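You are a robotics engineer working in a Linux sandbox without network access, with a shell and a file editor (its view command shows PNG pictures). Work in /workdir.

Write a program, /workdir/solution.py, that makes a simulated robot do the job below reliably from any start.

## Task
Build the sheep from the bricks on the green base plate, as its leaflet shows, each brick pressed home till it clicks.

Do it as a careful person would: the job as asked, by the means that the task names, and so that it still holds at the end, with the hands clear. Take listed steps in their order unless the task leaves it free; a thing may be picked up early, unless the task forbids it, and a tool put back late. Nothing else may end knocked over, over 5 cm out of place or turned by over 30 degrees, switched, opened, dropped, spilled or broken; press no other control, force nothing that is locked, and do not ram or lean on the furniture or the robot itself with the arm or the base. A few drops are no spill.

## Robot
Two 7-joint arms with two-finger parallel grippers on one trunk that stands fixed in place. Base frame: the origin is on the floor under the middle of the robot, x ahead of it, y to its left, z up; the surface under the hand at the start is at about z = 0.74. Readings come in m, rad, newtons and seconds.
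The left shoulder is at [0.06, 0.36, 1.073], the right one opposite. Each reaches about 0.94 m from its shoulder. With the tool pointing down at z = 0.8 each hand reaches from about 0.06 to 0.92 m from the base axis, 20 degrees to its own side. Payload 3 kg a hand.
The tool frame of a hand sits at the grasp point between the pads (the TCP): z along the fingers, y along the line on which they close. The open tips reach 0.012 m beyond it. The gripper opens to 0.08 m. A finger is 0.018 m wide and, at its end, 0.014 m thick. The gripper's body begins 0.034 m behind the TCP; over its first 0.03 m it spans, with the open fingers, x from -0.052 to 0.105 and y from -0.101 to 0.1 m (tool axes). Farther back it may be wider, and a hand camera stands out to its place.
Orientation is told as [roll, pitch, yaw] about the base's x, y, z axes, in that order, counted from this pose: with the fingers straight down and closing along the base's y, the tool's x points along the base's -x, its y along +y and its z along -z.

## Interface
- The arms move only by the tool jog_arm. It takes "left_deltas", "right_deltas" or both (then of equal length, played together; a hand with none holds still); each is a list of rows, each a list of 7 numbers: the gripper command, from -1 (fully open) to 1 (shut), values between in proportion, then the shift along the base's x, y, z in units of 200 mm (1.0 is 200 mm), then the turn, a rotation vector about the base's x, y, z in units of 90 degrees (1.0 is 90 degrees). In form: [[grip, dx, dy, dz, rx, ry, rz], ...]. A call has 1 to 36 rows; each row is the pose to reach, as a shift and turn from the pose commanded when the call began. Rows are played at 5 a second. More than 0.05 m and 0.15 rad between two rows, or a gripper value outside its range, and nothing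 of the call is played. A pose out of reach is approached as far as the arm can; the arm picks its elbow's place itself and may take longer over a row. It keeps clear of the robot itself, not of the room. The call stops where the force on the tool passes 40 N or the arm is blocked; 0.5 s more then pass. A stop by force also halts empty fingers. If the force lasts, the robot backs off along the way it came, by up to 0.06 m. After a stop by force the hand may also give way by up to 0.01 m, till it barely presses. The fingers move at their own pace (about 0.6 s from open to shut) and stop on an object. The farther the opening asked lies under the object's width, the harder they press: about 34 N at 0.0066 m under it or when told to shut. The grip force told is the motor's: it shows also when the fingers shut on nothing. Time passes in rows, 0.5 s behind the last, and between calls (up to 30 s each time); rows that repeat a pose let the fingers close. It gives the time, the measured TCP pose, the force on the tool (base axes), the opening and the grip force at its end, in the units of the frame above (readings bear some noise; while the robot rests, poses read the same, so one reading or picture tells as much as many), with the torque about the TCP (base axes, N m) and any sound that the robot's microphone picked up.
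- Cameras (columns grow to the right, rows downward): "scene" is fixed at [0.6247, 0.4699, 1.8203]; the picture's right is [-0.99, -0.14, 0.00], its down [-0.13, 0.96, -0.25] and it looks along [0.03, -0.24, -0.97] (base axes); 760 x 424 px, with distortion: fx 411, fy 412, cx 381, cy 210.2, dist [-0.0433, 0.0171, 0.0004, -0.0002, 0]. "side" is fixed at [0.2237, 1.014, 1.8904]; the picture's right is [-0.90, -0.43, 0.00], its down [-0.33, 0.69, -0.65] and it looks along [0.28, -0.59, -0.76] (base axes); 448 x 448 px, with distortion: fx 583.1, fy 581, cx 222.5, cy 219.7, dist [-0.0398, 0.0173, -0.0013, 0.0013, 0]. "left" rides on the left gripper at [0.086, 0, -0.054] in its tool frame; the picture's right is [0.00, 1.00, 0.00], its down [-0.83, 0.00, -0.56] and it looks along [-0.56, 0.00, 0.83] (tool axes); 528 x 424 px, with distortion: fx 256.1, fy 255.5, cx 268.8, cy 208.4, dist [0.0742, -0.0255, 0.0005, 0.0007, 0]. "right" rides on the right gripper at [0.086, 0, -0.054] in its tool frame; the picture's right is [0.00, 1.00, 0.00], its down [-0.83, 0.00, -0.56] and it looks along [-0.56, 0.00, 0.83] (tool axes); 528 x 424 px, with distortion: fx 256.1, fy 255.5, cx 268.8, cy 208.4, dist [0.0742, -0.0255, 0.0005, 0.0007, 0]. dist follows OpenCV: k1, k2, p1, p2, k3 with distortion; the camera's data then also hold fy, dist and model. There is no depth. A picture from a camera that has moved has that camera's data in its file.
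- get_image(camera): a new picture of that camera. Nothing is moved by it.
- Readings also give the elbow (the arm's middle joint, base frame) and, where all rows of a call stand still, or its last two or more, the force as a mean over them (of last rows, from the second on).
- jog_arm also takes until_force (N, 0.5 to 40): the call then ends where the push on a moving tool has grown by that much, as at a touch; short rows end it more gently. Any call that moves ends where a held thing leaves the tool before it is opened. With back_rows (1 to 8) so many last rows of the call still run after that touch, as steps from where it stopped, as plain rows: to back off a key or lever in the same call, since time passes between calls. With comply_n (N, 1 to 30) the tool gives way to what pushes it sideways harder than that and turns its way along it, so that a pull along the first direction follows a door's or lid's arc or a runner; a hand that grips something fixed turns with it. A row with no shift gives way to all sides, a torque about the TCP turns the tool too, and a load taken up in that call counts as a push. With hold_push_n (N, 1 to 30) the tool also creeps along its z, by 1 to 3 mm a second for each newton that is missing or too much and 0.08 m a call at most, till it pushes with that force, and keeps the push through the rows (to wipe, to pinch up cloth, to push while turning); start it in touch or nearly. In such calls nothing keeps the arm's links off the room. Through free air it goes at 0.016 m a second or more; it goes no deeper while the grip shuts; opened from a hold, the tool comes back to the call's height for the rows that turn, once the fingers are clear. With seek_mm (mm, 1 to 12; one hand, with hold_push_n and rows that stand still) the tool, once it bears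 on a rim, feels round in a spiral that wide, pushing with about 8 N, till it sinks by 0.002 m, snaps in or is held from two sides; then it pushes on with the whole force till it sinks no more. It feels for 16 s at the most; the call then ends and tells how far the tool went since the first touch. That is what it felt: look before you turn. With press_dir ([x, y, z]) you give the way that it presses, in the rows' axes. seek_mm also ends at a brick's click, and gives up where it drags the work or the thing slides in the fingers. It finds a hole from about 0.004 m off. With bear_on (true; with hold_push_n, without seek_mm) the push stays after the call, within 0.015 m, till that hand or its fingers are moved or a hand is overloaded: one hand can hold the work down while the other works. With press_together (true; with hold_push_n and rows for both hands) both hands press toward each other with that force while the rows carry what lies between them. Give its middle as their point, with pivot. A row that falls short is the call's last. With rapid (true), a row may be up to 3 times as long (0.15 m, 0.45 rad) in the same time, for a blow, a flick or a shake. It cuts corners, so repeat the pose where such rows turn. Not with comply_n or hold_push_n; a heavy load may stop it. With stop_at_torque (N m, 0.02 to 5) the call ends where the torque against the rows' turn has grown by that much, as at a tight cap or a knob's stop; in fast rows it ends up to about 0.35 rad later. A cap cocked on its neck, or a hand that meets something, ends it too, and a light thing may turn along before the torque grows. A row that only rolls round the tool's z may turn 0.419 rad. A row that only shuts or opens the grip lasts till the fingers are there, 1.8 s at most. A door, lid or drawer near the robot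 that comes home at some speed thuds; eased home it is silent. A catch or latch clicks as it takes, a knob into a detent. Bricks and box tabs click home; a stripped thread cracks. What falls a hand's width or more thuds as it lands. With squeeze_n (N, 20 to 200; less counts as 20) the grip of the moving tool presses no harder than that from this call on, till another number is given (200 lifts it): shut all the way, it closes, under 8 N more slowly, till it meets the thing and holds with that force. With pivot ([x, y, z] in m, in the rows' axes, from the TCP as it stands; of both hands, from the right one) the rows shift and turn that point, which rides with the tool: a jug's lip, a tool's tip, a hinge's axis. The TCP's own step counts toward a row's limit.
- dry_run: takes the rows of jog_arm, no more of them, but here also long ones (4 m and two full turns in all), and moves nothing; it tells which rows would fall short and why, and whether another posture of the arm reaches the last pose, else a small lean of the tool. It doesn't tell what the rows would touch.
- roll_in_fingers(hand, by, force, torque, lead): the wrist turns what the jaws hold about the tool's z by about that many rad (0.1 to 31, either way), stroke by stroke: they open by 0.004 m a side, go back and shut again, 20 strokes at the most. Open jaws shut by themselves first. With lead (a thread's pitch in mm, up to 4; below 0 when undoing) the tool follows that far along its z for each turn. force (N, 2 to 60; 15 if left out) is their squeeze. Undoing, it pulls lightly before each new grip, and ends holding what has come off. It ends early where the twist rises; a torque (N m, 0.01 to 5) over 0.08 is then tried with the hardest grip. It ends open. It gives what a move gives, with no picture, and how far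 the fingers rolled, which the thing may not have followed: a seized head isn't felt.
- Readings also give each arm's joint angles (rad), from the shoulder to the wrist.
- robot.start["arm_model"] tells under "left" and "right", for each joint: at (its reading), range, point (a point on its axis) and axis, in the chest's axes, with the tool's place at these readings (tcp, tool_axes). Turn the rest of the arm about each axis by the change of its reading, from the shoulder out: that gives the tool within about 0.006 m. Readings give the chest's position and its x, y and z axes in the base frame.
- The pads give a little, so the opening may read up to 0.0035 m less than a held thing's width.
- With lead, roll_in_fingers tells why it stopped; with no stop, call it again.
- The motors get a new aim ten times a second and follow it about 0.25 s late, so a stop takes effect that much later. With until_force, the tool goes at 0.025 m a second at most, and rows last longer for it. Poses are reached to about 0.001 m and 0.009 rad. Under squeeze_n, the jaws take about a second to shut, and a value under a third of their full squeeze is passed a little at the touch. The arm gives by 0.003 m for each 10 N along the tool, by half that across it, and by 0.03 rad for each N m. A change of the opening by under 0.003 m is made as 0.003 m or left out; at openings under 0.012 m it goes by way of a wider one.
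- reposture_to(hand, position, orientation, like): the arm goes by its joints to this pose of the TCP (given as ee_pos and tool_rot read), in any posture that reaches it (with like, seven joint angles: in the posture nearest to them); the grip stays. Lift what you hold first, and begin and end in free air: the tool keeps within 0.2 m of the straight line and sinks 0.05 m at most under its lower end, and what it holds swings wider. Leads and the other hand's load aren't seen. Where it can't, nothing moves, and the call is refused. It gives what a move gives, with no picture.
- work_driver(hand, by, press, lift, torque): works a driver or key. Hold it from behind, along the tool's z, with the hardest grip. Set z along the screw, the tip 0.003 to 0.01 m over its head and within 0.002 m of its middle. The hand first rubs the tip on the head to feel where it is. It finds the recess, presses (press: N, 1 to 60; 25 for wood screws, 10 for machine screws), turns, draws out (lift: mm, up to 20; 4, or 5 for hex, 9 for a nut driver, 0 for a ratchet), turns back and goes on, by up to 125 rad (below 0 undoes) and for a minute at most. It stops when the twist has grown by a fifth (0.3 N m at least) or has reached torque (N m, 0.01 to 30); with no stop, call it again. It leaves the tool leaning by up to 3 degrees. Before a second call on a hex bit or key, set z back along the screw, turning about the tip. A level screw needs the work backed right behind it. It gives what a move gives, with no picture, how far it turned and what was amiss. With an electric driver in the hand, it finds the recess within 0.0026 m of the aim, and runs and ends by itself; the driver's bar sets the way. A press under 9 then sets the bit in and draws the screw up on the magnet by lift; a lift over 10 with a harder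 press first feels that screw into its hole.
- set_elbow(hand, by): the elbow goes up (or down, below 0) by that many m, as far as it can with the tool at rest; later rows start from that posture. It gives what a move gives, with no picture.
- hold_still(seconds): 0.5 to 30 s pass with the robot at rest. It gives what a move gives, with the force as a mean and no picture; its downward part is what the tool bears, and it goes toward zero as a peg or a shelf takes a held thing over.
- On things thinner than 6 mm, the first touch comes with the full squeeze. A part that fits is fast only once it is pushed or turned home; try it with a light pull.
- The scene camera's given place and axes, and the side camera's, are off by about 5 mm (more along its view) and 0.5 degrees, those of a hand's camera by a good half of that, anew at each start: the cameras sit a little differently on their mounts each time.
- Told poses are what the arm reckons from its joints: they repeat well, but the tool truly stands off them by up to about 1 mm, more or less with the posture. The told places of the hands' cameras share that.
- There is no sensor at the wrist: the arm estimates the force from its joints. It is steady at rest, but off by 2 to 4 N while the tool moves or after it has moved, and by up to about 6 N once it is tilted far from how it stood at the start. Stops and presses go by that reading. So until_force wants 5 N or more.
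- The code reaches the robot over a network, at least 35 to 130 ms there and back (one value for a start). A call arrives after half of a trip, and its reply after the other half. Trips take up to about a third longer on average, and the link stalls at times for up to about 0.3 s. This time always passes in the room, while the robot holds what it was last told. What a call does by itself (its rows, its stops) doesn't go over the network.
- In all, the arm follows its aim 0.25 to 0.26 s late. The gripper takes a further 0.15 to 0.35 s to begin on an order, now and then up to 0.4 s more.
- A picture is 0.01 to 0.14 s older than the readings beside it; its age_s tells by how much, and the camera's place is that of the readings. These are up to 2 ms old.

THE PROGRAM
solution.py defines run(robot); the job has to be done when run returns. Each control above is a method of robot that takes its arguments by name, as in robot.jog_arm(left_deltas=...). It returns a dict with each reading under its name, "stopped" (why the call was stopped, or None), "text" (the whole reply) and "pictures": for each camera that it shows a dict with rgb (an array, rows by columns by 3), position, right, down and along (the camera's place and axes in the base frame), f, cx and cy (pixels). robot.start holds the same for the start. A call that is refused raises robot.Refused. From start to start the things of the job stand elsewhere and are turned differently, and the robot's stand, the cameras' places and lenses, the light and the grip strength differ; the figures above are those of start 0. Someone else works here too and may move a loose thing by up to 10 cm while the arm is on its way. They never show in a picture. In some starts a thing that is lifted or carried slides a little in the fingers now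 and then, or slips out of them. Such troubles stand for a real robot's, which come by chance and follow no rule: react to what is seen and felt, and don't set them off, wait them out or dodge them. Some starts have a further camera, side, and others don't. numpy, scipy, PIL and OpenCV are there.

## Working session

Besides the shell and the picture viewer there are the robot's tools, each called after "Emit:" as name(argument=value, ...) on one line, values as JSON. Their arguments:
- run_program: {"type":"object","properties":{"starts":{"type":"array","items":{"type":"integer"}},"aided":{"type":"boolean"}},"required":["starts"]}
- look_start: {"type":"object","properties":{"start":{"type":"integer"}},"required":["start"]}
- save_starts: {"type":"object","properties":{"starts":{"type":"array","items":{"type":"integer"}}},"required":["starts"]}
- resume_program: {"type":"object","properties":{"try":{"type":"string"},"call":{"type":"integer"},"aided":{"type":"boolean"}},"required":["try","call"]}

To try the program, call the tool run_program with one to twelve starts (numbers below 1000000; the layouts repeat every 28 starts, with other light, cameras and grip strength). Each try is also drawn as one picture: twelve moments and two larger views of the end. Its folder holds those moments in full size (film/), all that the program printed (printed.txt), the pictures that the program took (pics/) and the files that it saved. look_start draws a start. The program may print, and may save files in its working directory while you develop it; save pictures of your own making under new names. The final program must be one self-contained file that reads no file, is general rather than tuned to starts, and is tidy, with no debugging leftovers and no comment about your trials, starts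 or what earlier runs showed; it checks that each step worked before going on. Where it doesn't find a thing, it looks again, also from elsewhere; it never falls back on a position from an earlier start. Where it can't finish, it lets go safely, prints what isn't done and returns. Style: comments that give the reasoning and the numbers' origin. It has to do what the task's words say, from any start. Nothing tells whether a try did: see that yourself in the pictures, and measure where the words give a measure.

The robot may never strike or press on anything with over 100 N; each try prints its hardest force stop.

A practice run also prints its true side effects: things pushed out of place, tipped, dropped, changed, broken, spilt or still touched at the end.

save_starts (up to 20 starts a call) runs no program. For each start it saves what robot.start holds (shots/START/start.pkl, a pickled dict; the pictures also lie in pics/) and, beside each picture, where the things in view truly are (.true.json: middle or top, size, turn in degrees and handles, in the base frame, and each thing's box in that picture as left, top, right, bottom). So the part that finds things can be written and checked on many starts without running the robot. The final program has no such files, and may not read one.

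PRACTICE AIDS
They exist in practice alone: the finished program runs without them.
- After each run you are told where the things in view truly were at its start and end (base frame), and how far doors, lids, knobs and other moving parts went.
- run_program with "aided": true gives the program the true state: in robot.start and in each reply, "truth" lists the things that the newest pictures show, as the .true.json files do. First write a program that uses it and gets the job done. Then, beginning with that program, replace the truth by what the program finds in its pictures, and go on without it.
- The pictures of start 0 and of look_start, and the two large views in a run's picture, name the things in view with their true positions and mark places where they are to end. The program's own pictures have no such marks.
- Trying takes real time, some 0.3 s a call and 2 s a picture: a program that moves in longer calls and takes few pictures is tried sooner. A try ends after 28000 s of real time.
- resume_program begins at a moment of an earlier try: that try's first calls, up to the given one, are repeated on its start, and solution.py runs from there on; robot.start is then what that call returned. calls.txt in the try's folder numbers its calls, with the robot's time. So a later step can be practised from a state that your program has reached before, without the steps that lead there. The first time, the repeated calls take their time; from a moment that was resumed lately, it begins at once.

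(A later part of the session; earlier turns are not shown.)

View /workdir/runs/038_start184/film.png

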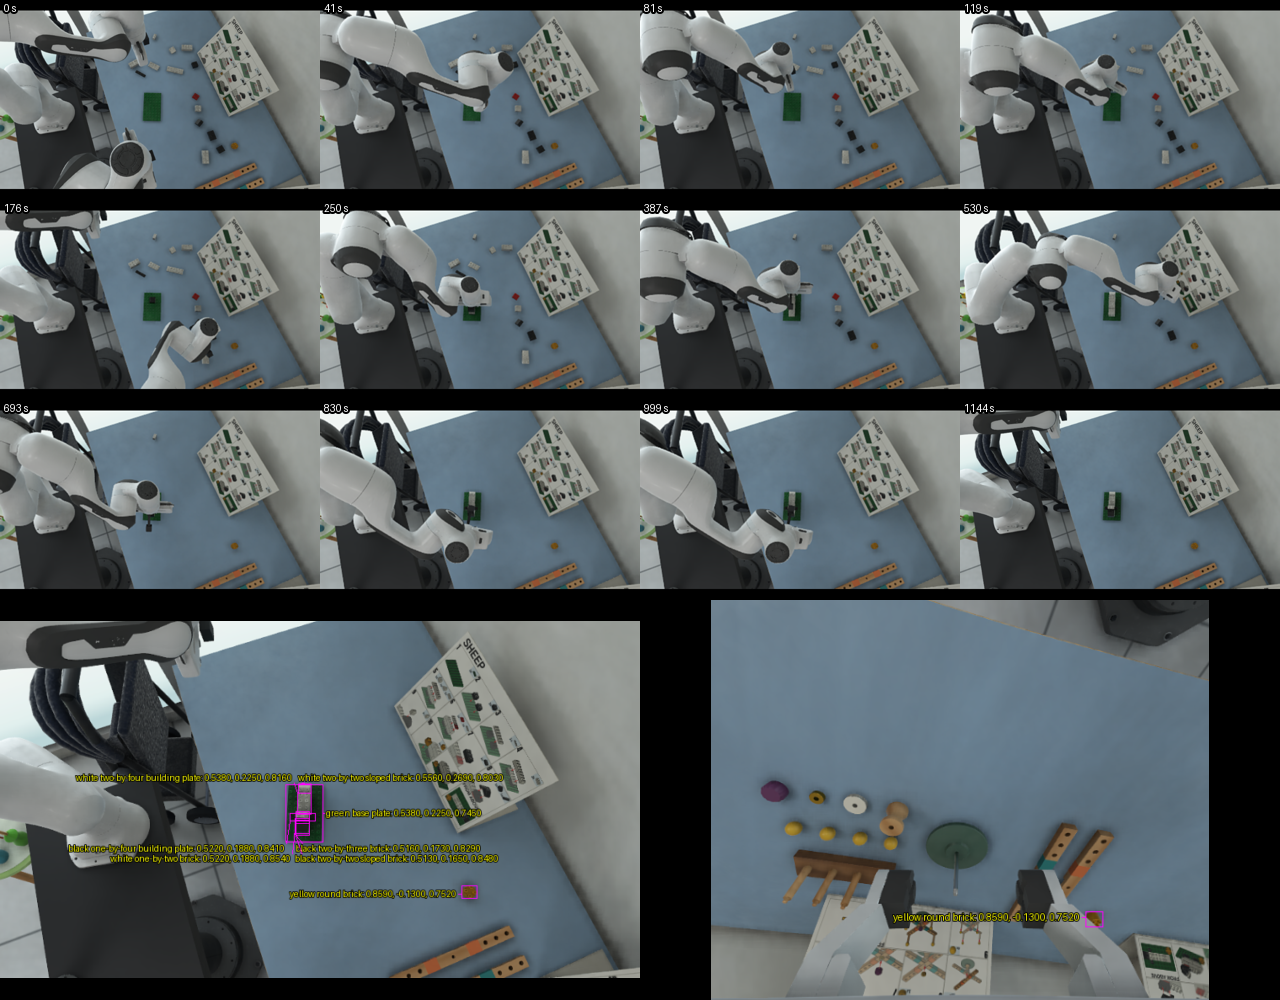

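```bash
cd /workdir && ls && wc -l src/*.py && cat src/g_job.py
```

```text
__pycache__
bare.pkl
bias.pkl
bias2.pkl
build.sh
conf.pkl
dbg143.png
dev.py
digest.py
e1.py
exp1.py
exp10.py
exp11.py
exp2.py
exp3.py
exp4.py
exp5.py
falls.pkl
feat.pkl
final_a.py
final_b.py
final_c.py
harness.py
kin.py
main.py
mont.py
mounts.pkl
o_conf.png
o_dark.png
o_leaf.png
o_sheet.png
pics
probe1.py
runs
sheet114a.png
sheet114b.png
sheet143.png
shots
solution.py
src
src_ctx10
src_ctx4
src_ctx9a
src_ctx9b
start0
step.py
sub.py
t_143.py
t_144.py
t_bare.py
t_bias.py
t_bias2.py
t_blk.py
t_cal.py
t_cal2.py
t_col.py
t_col2.py
t_conf.py
t_const.py
t_dbg.py
t_det.py
t_drag.py
t_drag2.py
t_drops.py
t_fall.py
t_fall2.py
t_fall3.py
t_far.py
t_far2.py
t_far3.py
t_feat.py
t_fing.py
t_h.py
t_hard.py
t_leaf.py
t_lost.py
t_map.py
t_margin.py
t_miss.py
t_pl.py
t_plan.py
t_plate.py
t_press.py
t_q.py
t_reach.py
t_reach2.py
t_reach3.py
t_replay.py
t_right.py
t_sheet.py
t_sl.py
t_sl2.py
t_snag.py
t_story.py
t_wrist.py
t_y.py
t_z.py
util.py
viz.py
z.pkl
   325 src/a_geom.py
   228 src/b_view.py
   242 src/c_hand.py
   232 src/d_find.py
   142 src/e_table.py
   266 src/f_plan.py
   139 src/f_stray.py
   587 src/g_job.py
  2161 total


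# ----------------------------------------------------------------------------
# The job
# ----------------------------------------------------------------------------

HIGH = TABLE + 0.31  # from here the fingertips pass over the cards, 0.27 m high
HARDEST = 32         # newtons for a press; the arm stops by itself at 40
TRIES = 12           # for each brick; righting a fallen one takes up to four of them
SIGHTING = 0.009     # this far over its seat, a brick is lined up for the last time
OVER_STUDS = 0.0054  # this far over its seat, a brick clears the studs but not a plate beside it
HOME = 0.002         # a brick this near its seat is home; on top of the studs it stands 4 mm high


def resting_pose(hand):
    """High up at the hand's own side, out of the other's way."""
    return hand.from_polar([0.42, 0.55 * np.sign(hand.shoulder[1]), HIGH, 0, 0])


def search_offsets(grasps):
    """Where to try a brick, in the tool's x and y: at its seat as seen, and then all
    round. Studs catch it within 0.8 mm; the ring widens with each new grasp."""
    angles = np.pi * (grasps / 4 + np.array([0, 1, 0.5, 1.5]))
    return np.vstack([(0, 0), (0.0008 + 0.0004 * (grasps % 4)) * np.c_[np.cos(angles), np.sin(angles)]])


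def check_hold(view, hand):
    """See that the brick still sits in the jaws as it was picked, or has merely slid
    straight up or down. The sight of it on the table was surer than one from so
    aslant, so only such a slide is taken over from this picture."""
    shape = hand.load.shape
    # Counted about the grasp point, in the tool's axes.
    model = shape.model.moved(hand.held)
    edges = view.edges_of(model, view.tool)
    spread = [0.0015, 0.0004, 0.0006, 0.004, 0.012, 0.06 if shape.form == "round" else 0.004]
    slides = np.array([raised(view.tool, height) for height in np.arange(-0.011, 0.005, 0.0003)])
    swivels = np.array([view.tool @ frame((x, 0, z), (0, pitch, 0)) for x, z, pitch in itertools.product(
        steps_within(0.008, 0.0007), steps_within(0.008, 0.0007), steps_within(0.3, 0.03))])
    slide = best_pose(view, edges, slides)
    still, slid_down, swivelled = (fit_in_space([view], model, pose, spread)[1]
                                   for pose in (view.tool, slide, best_pose(view, edges, swivels)))
    trace('held', round(still, 2), 'slid', round(slid_down, 2), round(1000 * (slide - view.tool)[2, 3], 1), 'swivel', round(swivelled, 2), six(inverse(view.tool) @ best_pose(view, edges, swivels)))  #DEV
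    # Black between the dark pads shows few edges, so the fits are held against each other.
    if max(still, slid_down) < max(CHANCE_FIT, swivelled - 0.22):
        raise Snag(f"the {hand.load.name} doesn't sit right in the fingers")
    # The camera's own error can feign a slide of 1 mm.
    if slid_down > still + 0.05 and abs(slide[2, 3] - view.tool[2, 3]) > 0.0012:
        hand.held = inverse(view.tool) @ slide @ hand.held


class Job:
    def __init__(self, robot):
        # The hand that does the building comes first.
        self.hands = [Hand(robot, "left"), Hand(robot, "right")]
        self.active, self.table = self.hands[0], Table()
        self.fallen = None  # the Lost of a brick that has yet to be found and righted
        self.grasps = dict.fromkeys(SHEEP, 0)

    @property
    def builder(self):
        return self.hands[0]

    # -- Getting about -------------------------------------------------------

    def go(self, hand, goal):
        """Rise, cross over everything, and come down to a pose."""
        if hand.tangled:
            trace('untangle')  #DEV
            hand.untangle(resting_pose(hand))
        try:
            way = route(hand, self.table, goal)
            if way is None:
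                raise OutOfReach(f"the {hand.side} arm has no way to get there")
            if way[0, 2] > hand.aim[2] + 0.001:
                hand.move(way[0], 0.02)
            hand.sweep(way[1:])
            if way[-1, 2] > goal[2] + 0.0001:
                hand.move(goal, 0.02)
        except OutOfReach:
            hand.unreached.append(hand.unwound(goal))
            raise

    def rest(self, hand):
        if np.linalg.norm(resting_pose(hand)[:3] - hand.pose[:3]) > 0.01:
            self.go(hand, resting_pose(hand))

    def travel(self, hand, goal):
        self.rest(self.hands[1 - self.hands.index(hand)])
        self.active = hand
        self.go(hand, goal)

    # -- Looking round -------------------------------------------------------

    def look_from(self, hand, pose):
        self.travel(hand, pose)
        view = hand.look()
        self.table.absorb(view)
        trace_table(self.table)  #DEV
        return view

    def looker(self, spot, within):
        """The hand in use if the spot is within its range, else the nearer one."""
        if self.active.load or np.linalg.norm((spot - self.active.shoulder)[:2]) < within:
            return self.active
        return min(self.hands, key=lambda hand: np.linalg.norm(spot - hand.shoulder))

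    def look_at(self, spot, distance):
        hand = self.looker(spot, 0.95)
        return self.look_from(hand, vantage(hand, self.table, np.array([*spot[:2], TABLE]), distance))

    def survey(self, nearer=0.0):
        """Views of the whole table, by turns straight down and a little ahead."""
        for row, y in enumerate((-0.27, 0.66, 0.36, 0.06)):
            hand = min(self.hands, key=lambda hand: abs(y - hand.shoulder[1]))
            if hand is self.active or not self.active.load:
                for x, tilt in ((0.58, 0.6), (0.68, 0.26))[::1 if row % 2 else -1]:
                    yield self.look_from(hand, np.array([x - nearer, y * (1 - nearer), HIGH, 0, tilt]))

    def inspect(self, distance):
        """Look closer at each brick that was seen from farther off than this allows."""
        visited = []
        while far := [brick for brick in self.table.bricks if brick.distance > 1.35 * distance
                      and all(np.linalg.norm(brick.place - place) > 0.02 for place in visited)]:
            brick = max(far, key=lambda brick: brick.place[1])
            visited.append(brick.place)
            group = [other.place for other in far if np.linalg.norm(other.place - brick.place) < 0.7 * distance]
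            self.look_at(np.mean(group, axis=0), distance)
            brick.doubtful = True

    def locate_plate(self):
        table = self.table
        if table.plate is not None:
            for distance in (0.3, 0.4):
                if table.seek_plate(self.look_at(table.plate[:3, 3], distance)):
                    return
        if not any(table.seek_plate(view) for nearer in (0, 0.1) for view in self.survey(nearer)):
            raise Snag("the base plate can't be found")

    def loose(self, step):
        """The loose bricks of a step's kind; if none is known, it is looked for."""
        def known():
            return [brick for brick in self.table.bricks
                    if brick.kind == step.kind and not (brick.doubtful or brick.stray)]

        if not known():
            self.inspect(0.22)
        if not known():
            any(known() for nearer in (0.1, 0) for _ in self.survey(nearer))
        if not known():
            # It may have been taken for another.
            self.inspect(0.15)
        if not known():
            raise Lost(step, None, "isn't standing anywhere")
        return sorted(known(), key=lambda brick: np.linalg.norm(brick.place - self.table.plate[:3, 3]))

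    def prepare(self):
        list(self.survey())
        self.locate_plate()
        self.inspect(0.22)
        self.choose_heading()

    def choose_heading(self):
        """The bare plate can be taken either way round. The way is chosen that keeps the
        last brick's awkward seat best within reach, also if the plate gets shifted."""
        table = self.table
        hand = min(self.hands, key=lambda hand: np.linalg.norm(table.plate[:3, 3] - hand.shoulder))

        def ease(plate):
            return sum(np.sqrt(len(seating_poses(hand, table, slid(plate, x, y, 0), SHEEP[-1])))
                       for x, y in itertools.product((-0.08, -0.03, 0, 0.03, 0.08), repeat=2))

        table.plate = max(table.plate, slid(table.plate, 0, 0, np.pi), key=ease)
        table.heading = yaw_of(table.plate)

    def choose_builder(self, step):
        """Of the hands that get to the seat, the nearer builds. Its camera is calibrated on the plate."""
        table = self.table
        self.hands.sort(key=lambda hand: (not seating_poses(hand, table, table.plate, step),
                                          np.linalg.norm(table.plate[:3, 3] - hand.shoulder)))
        hand, model = self.builder, BUILT[table.built]
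        if not hand.levelled:
            height = model.studs[:, 2].max() + 0.068
            poses = [pose_of(table.plate @ tool_frame([0, 0, height, yaw, 0])) for yaw in (0, np.pi)]
            hand.asked_opening = FULL_OPENING
            self.travel(hand, min(poses, key=lambda pose: abs(hand.polar(pose)[3])))
            view = hand.look()
            table.track_plate(view)
            before = hand.mount  #DEV
            hand.mount, hand.levelled = level_mount(view, hand.opening, model, table.plate), True
            trace('levelled', six(hand.mount @ inverse(before)))  #DEV

    # -- Picking up and laying down ------------------------------------------

    def among_others(self, brick):
        return self.table.obstacles(bricks=[other for other in self.table.bricks if other is not brick])

    def direct_grasp(self, brick, step):
        return first_possible(direct_grasps(self.builder, self.table, brick, step), self.among_others(brick))

    def fetching_grasp(self, brick, _step):
        return first_possible(fetching_grasps(self.hands, brick), self.among_others(brick))

    def hover(self, brick, step, choose):
        """Go over a brick and look at it from there, till the grasp that choose gives
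        for it is right below the hand. Gives that grasp."""
        table, grasp = self.table, choose(brick, step)
        for _ in range(3):
            hand = grasp.hand
            trace('pick', step.name, hand.side, grasp.pose.round(3), 'opening', grasp.opening)  #DEV
            hand.asked_opening = FULL_OPENING
            view = self.look_from(hand, grasp.pose + HOVER * UP)
            brick = next((new for new in table.bricks if new.kind == brick.kind and new.overlaps(brick)), brick)
            pose, quality = fit_on_table(view, brick.shape.model, brick.pose)
            trace('hover', round(quality, 2), brick in table.bricks)  #DEV
            if brick not in table.bricks or quality < GOOD_FIT:
                brick.doubtful = True
                raise Snag(f"the {step.name} isn't where it was")
            table.bricks.remove(brick)
            brick = Brick(brick.kind, pose, np.linalg.norm(brick.place - view.eye))
            table.bricks.append(brick)
            grasp = choose(brick, step)
            if not grasp:
                break
            if grasp.hand is hand and is_near(grasp.pose + HOVER * UP, hand.pose, 0.012, 0.2):
                return grasp
        raise Snag(f"no grasp will do for the {step.name}")

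    def pick(self, grasp, step):
        """From above a grasp, go down and take its brick."""
        hand = grasp.hand
        hand.move(grasp.pose + 0.035 * UP)
        hand.set_opening(grasp.opening)
        self.table.bricks.remove(grasp.brick)
        arrived = hand.lower(grasp.pose)
        if arrived:
            hand.set_opening(0)
        trace_hand(hand, 'shut')  #DEV
        # The pads give by about 1 mm. Jaws set askew may jam on the corners, which holds as well.
        if not (arrived and (hand.opening > EMPTY if grasp.askew else abs(hand.opening - grasp.width) < 0.004)):
            hand.let_go(grasp.opening)
            raise Lost(step, grasp.brick.place, "wasn't gripped")
        hand.load, hand.held = step, squared(step.shape, inverse(hand.tool) @ grasp.lying)
        self.fallen = None

    def lay_down(self, hand):
        """Lay the held brick on a free spot, from where it can go onto its seat."""
        step = hand.load
        pose, laid = laying_pose(hand, *resting_place(hand, self.builder, self.table))
        trace('lay down', pose.round(3), 'stray' * bool(laid.stray))  #DEV
        self.travel(hand, pose + HOVER * UP)
        hand.move(pose + 0.02 * UP, 0.015)
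        hand.lower(pose)
        trace_hand(hand, 'laid')  #DEV
        hand.let_go(hand.opening + 2 * JAW_ROOM)
        if laid.stray:
            raise Lost(step, laid.place, "had to be let go leaning")
        self.table.bricks.append(laid.stood_up())

    def shift(self, brick, step):
        """Move a brick to a better place; tells whether it could be got at."""
        if not self.fetching_grasp(brick, step):
            return False
        self.pick(self.hover(brick, step, self.fetching_grasp), step)
        self.lay_down(self.active)
        return True

    def drag(self, brick):
        """Draw a brick into the open under the fingertips; tells whether there was a way."""
        way = dragging_way(self.hands, brick, self.among_others(brick))
        if not way:
            return False
        hand, pose, shift = way
        trace('drag', hand.side, pose.round(3), shift.round(3))  #DEV
        hand.asked_opening = 0
        self.travel(hand, pose + HOVER * UP)
        # 4 mm make 9 N; or else the tips' edge has sunk between the studs, and hooks them.
        hand.lower(pose - 0.004 * UP)
        trace_hand(hand, 'on it')  #DEV
        hand.move(hand.aim + shift, 0.005)
        trace_hand(hand, 'dragged')  #DEV
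        hand.move(hand.aim + HOVER * UP, 0.01)
        hand.asked_opening, brick.doubtful = FULL_OPENING, True
        self.look_at(brick.place + shift[:3], 0.22)
        return True

    def make_room(self):
        """Move the bricks that the growing sheep would shut in, while they can be got at."""
< truncated lines 399-403 >
... and near and brick in table.bricks and not (brick.doubtful or brick.stray):
                grasps = direct_grasps(self.builder, table, brick, last)
                if not first_possible(grasps, table.obstacles(SHEEP.index(last), [])):
                    self.shift(brick, last)

    def take(self, step):
        """Get a brick for this step into the builder's hand. One that lies out of reach or
        hemmed in is first moved or dragged, or else its nearest neighbour is moved."""
        for _ in range(4):
            bricks = self.loose(step)
            for brick in bricks:
                if self.direct_grasp(brick, step):
                    return self.pick(self.hover(brick, step, self.direct_grasp), step)
            gaps = {other: np.linalg.norm(other.place - bricks[0].place) for other in self.table.bricks}
            near = sorted((other for other in gaps if gaps[other] < 0.12 and not other.stray), key=gaps.get)
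            uses = {later.kind: later for later in SHEEP[self.table.built:][::-1]}
            if not (any(self.shift(brick, step) for brick in bricks) or any(self.drag(brick) for brick in bricks)
                    or any(self.shift(brick, uses[brick.kind]) for brick in near if brick.kind in uses)):
                break
        # A fresh look may show it lying otherwise, or more room than was thought.
        bricks[0].distance = np.inf
        self.look_at(bricks[0].place, 0.16)
        raise Snag(f"the {step.name} can't be got at")

    # -- Building ------------------------------------------------------------

    def sight_seat(self, step):
        """From one picture, the builder's pose that would have its brick home."""
        hand = self.builder
        view = hand.look()
        check_hold(view, hand)
        self.table.track_plate(view)
        seat = self.table.plate @ step.seat
        trace('sight', six(inverse(seat) @ view.tool @ hand.held), truth_rel(step))  #DEV
        return hand.unwound(pose_bringing(hand.held, seat))

    def press(self, home, limit):
        """Press down from just over the studs till it clicks, or up to a force."""
        hand = self.builder
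        hand.sounds, unloaded = [], hand.force
        outward = np.array([*(home[:2] - hand.shoulder[:2]) / hand.polar(home)[0], 0, 0, 0])
        with contextlib.suppress(Stopped):
            hand.move(home + 0.002 * UP, 0.002)
            trace_hand(hand, 'touch', home)  #DEV
            for _ in range(10):
                force, height = hand.force - unloaded, hand.pose[2] - home[2]
                if force[2] > limit or (hand.sounds and height < 0.001) or height < -0.012:
                    break
                # The arm gives 0.4 mm a newton, and bulges outward as it does; so it is
                # drawn in by as much, and yields to what still pushes it sideways.
                depth = np.clip(0.0004 * (limit + 1 - force[2]), 0.001, 0.003)
                hand.move(hand.aim - depth * (UP + 0.3 * outward) + 0.0002 * np.array([*force[:2], 0, 0, 0]))
                trace_hand(hand, 'press', home)  #DEV
        # The push is eased off, but not quite: a pull could pop a small brick off again.
        hand.move(hand.pose - 0.0003 * UP)
        trace_hand(hand, 'eased', home)  #DEV

    def plate_hangs(self):
        """Whether the base plate has left the table since the brick was pressed on it.
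        It is so light that it comes along with a brick that its studs hold."""
        table, view = self.table, self.builder.look()
        plate, _ = fit_in_space([view], BUILT[table.built], table.plate, [0.003] * 3 + [0.05] * 3,
                                view.carried, reaches=(6, 5, 4, 3, 2, 1.5, 1))
        # Lying flat, it can seem a good 1 mm high. Lifted by over 5 mm, it doesn't fit at all.
        if plate[2, 3] > TABLE + 0.002:
            return True
        with contextlib.suppress(Snag):
            table.track_plate(view)
        return table.plate_moved

    def caught(self, step, home):
        """Whether the studs hold the brick though it isn't home. It is first only nudged,
        to see if the plate follows, and then lifted just clear of the studs."""
        hand, table = self.builder, self.table
        # A brick that sinks in only as the push is eased off takes the plate up a little.
        if self.plate_hangs():
            return True
        start, model = hand.pose, BUILT[table.built]
        nudge = 0.004 * table.plate[:2, :3] @ (step.aside if step.aside.any() else (0, 1, 0))
        hand.move(start + (0, 0, 0.0015, 0, 0))
        hand.move(start + (*nudge, 0.0015, 0, 0), 0.002)
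        view = hand.look()
        plate, _ = fit_on_table(view, model, table.plate, 0.006, 0.05, view.carried)
        followed = (plate @ step.seat - table.plate @ step.seat)[:2, 3] @ nudge / (nudge @ nudge)
        table.plate = plate
        trace('caught', round(followed, 2), truth_rel(step))  #DEV
        followed *= not FALSE_NEGATIVE  #DEV
        if followed > 0.5:
            return True
        hand.move(hand.aim + (home[2] + SIGHTING - hand.aim[2]) * UP, 0.005)
        return self.plate_hangs()

    def push_on(self, step, home):
        """Push the held brick onto its studs; tells whether they have taken it."""
        hand = self.builder
        # Each stud takes about 2.8 N.
        for limit in (min(12 + 3 * len(step.studs_under(BUILT[self.table.built].studs)), HARDEST), HARDEST):
            self.press(home, limit)
            if hand.sounds:
                return True
            if not self.caught(step, home):
                return False
            home = np.array([*hand.pose[:2], *home[2:]])
        return True

    def tamp(self, step):
        """Press a brick that sits on its seat home with the shut fingers; tells if it is."""
        hand, table = self.builder, self.table
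        x, y, z = apply(step.seat, step.shape.model.studs.mean(axis=0))
        poses = [pose_of(table.plate @ tool_frame([x, y, z + STUD_HEIGHT + tip_depth(tilt), yaw, tilt]))
                 for yaw, tilt in (grip[3:] for grip in seating_grips(step))]
        home = hand.unwound(min(poses, key=lambda pose: (
            not hand.reaches(pose), abs(hand.polar(pose) - hand.polar(hand.pose))[3:].sum())))
        hand.asked_opening = 0
        self.travel(hand, home + 0.03 * UP)
        hand.set_opening(0)
        hand.lower(home + 0.007 * UP)
        self.press(home, HARDEST)
        done = "click" in hand.sounds or hand.pose[2] - home[2] < HOME
        trace('tamp', done, truth_rel(step))  #DEV
        hand.move(hand.aim + 0.04 * UP, 0.01)
        return done

    def seat(self, step):
        """Put the held brick on its seat, press it home and let go."""
        hand, table = self.builder, self.table
        top = BUILT[table.built].studs[:, 2].max() + STUD_HEIGHT
        above = (max(top - step.seat[2, 3], STUD_HEIGHT) + 0.014) * UP
        self.travel(hand, pose_bringing(hand.held, table.plate @ step.seat) + above)
        home = self.sight_seat(step)
        # It passes its neighbour 2 mm off, and closes up only just over the studs. Where it
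        # meets a wall there, it goes 0.5 mm too far, so that the wall lines the two up.
        aside = np.array([*(0.002 * table.plate[:3, :3] @ step.aside), 0, 0])
        snug = -aside / 4 * (step.shape.form != "round")
        hand.move(home + aside + above - 0.004 * UP)
        self.grasps[step] += 1
        for offset in search_offsets(self.grasps[step] - 1):
            hand.move(home + aside + SIGHTING * UP, 0.005, until_force=12)
            home = self.sight_seat(step)
            aim = home + snug + (*apply(flat(0, 0, 0, home[3]), (*(hand.bias + offset), 0)), 0, 0)
            if aside.any():
                hand.move(aim + aside + OVER_STUDS * UP)
            hand.move(aim + OVER_STUDS * UP)
            trace_hand(hand, f'over {1000 * offset[0]:.1f},{1000 * offset[1]:.1f}', home)  #DEV
            if self.push_on(step, aim):
                # What the camera misjudged here, it is likely to misjudge again.
                hand.bias = np.clip(hand.bias + 0.5 * offset, -0.001, 0.001)
                break
            print(f"Trying again: the {step.name} has missed its studs.")
        else:
            raise Snag(f"the {step.name} won't go onto its studs")
        # A pop tells that a joint below has come open, which a push from above shuts again.
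        clicked = set(hand.sounds) == {"click"} and hand.pose[2] - home[2] < HOME
        hand.let_go(hand.opening + JAW_ROOM)
        if not (clicked or self.tamp(step)):
            raise Lost(step, home[:3], "isn't home")
        self.confirm(step)

    def confirm(self, step):
        """Count a brick as built in, unless its seat is seen to be empty."""
        table, view = self.table, self.builder.look()
        brick = Brick(step.kind, table.plate @ step.seat)
        colours, outline = table.colours(view, []), grown(brick.outline(view), -2)
        empty = (outline & (colours.table | colours.masks["green"])).sum() / max(outline.sum(), 1)
        trace('confirm', round(empty, 2), truth_rel(step))  #DEV
        # A black wall mirrors the green plate, and makes up a third of the outline.
        if empty > 0.5:
            raise Lost(step, brick.place, "isn't on its seat")
        table.built += 1
        table.track_plate(view)

    # -- After a mishap ------------------------------------------------------

    def look_round(self, step, spot):
        """The brick of a step as it lies near a spot, seen from all sides; or None."""
        table, hand, views = self.table, self.looker(spot, 0.7), []
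        hand.asked_opening = FULL_OPENING
        spot = np.array([*spot[:2], TABLE + 0.02])
        yaws = yaw_of(table.plate) + np.arange(4) * np.pi / 2
        poses = [vantage(hand, table, spot, 0.25)]
        for yaw in sorted(yaws, key=lambda yaw: hand.polar(np.array([*spot, yaw, 0]))[3]):
            with contextlib.suppress(Snag):
                poses.append(vantage(hand, table, spot, 0.19, [yaw, yaw - 0.4, yaw + 0.4], 0))
        for pose in poses:
            self.travel(hand, pose)
            views.append(hand.look())
        return fallen_brick(views, table, step.kind, spot)

    def likely_spots(self, step, lost_at, before):
        """Where to look for a fallen brick: near where it was lost, then everywhere."""
        table, tried = self.table, []
        nearby = (self.look_at(lost_at, distance) for distance in (0.3, 0.42) if lost_at is not None)
        for view in itertools.chain(nearby, self.survey()):
            table.forget_surplus(before, step)
            spots = list(strange_spots(view, table, step.kind))
            trace('strange', np.round(spots, 3).tolist(), 'lost at', lost_at)  #DEV
            if lost_at is not None:
                # From above, it doesn't show against the sheep.
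                spots = sorted(spots, key=lambda spot: np.linalg.norm(spot - lost_at)) + [table.plate[:3, 3]]
            for spot in spots:
                if all(np.linalg.norm((spot - other)[:2]) > 0.04 for other in tried):
                    tried.append(spot)
                    yield spot

    def gather(self, before):
        """Find the fallen brick; before lists the loose ones that were known till then. If
        it sits on its seat, press it home. If it doesn't stand on the table, take it and
        lay it down, which brings it nearer to upright."""
        table, step = self.table, self.fallen.step
        for spot in self.likely_spots(step, self.fallen.spot, before):
            if brick := self.look_round(step, spot):
                break
        else:
            self.fallen = None
            raise Snag(f"no {step.name} can be found")
        self.fallen.spot = brick.place
        trace('found', step.name, 'stray', brick.stray, six(brick.pose), truth_near(brick))  #DEV
        if step is SHEEP[table.built] and sits_on(brick, table.plate @ step.seat) and self.tamp(step):
            self.fallen = None
            return self.confirm(step)
        if not brick.stray:
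            table.bricks = [other for other in table.bricks if not other.overlaps(brick)] + [brick.stood_up()]
            self.fallen = None
            return
        table.bricks.append(brick)
        if grasp := self.fetching_grasp(brick, step):
            trace('pick stray', grasp.hand.side, grasp.pose.round(3), 'opening', grasp.opening)  #DEV
            self.travel(grasp.hand, grasp.pose + HOVER * UP)
            self.pick(grasp, step)
            self.lay_down(grasp.hand)
        else:
            raise Snag(f"the fallen {step.name} can't be got at")

    def recover(self):
        """After a snag: see what has changed, lay down what is held, gather what has fallen."""
        table, hand = self.table, self.active
        before = table.bricks = [brick for brick in table.bricks if not brick.stray]
        if not (hand.load or self.fallen):
            self.look_at(hand.pose[:3], 0.3)
        if table.plate_moved or self.fallen or not hand.load:
            self.locate_plate()
        if hand.load:
            self.lay_down(hand)
        elif self.fallen:
            self.gather(before)

    def persist(self, action, *arguments):
        """Do something, starting afresh after each snag."""
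        last = None
        for _ in range(TRIES):
            try:
                if last:
                    print(f"Starting afresh: {last}.")
                    self.recover()
                return action(*arguments)
            except Snag as snag:
                trace('SNAG', snag)  #DEV
                last = snag
                if isinstance(snag, Lost):
                    self.fallen = snag
        raise last

    def add(self, step):
        if self.table.built == SHEEP.index(step):
            trace('=====', self.table.built, step.name)  #DEV
            self.choose_builder(step)
            self.make_room()
            self.take(step)
            self.seat(step)

    def leave(self):
        """Let go of anything held, and take both hands away."""
        for hand in (self.active, *self.hands):
            with contextlib.suppress(Snag):
                if hand.load:
                    self.lay_down(hand)
            with contextlib.suppress(Snag):
                if hand.load:
                    # With no better place for it, it is set down where it is.
                    hand.lower(hand.pose - (apply(hand.tool, hand.points())[:, 2].min() - TABLE) * UP)
                    hand.let_go(hand.opening + JAW_ROOM)
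                self.rest(hand)


def run(robot):
    job = Job(robot)
    try:
        job.persist(job.prepare)
        for step in SHEEP:
            job.persist(job.add, step)
        print("The sheep is built.")
    except Snag as reason:
        missing = ", ".join(step.name for step in SHEEP[job.table.built:])
        print(f"Giving up: {reason}. Not built in: {missing or 'nothing'}.")
    finally:
        job.leave()
```

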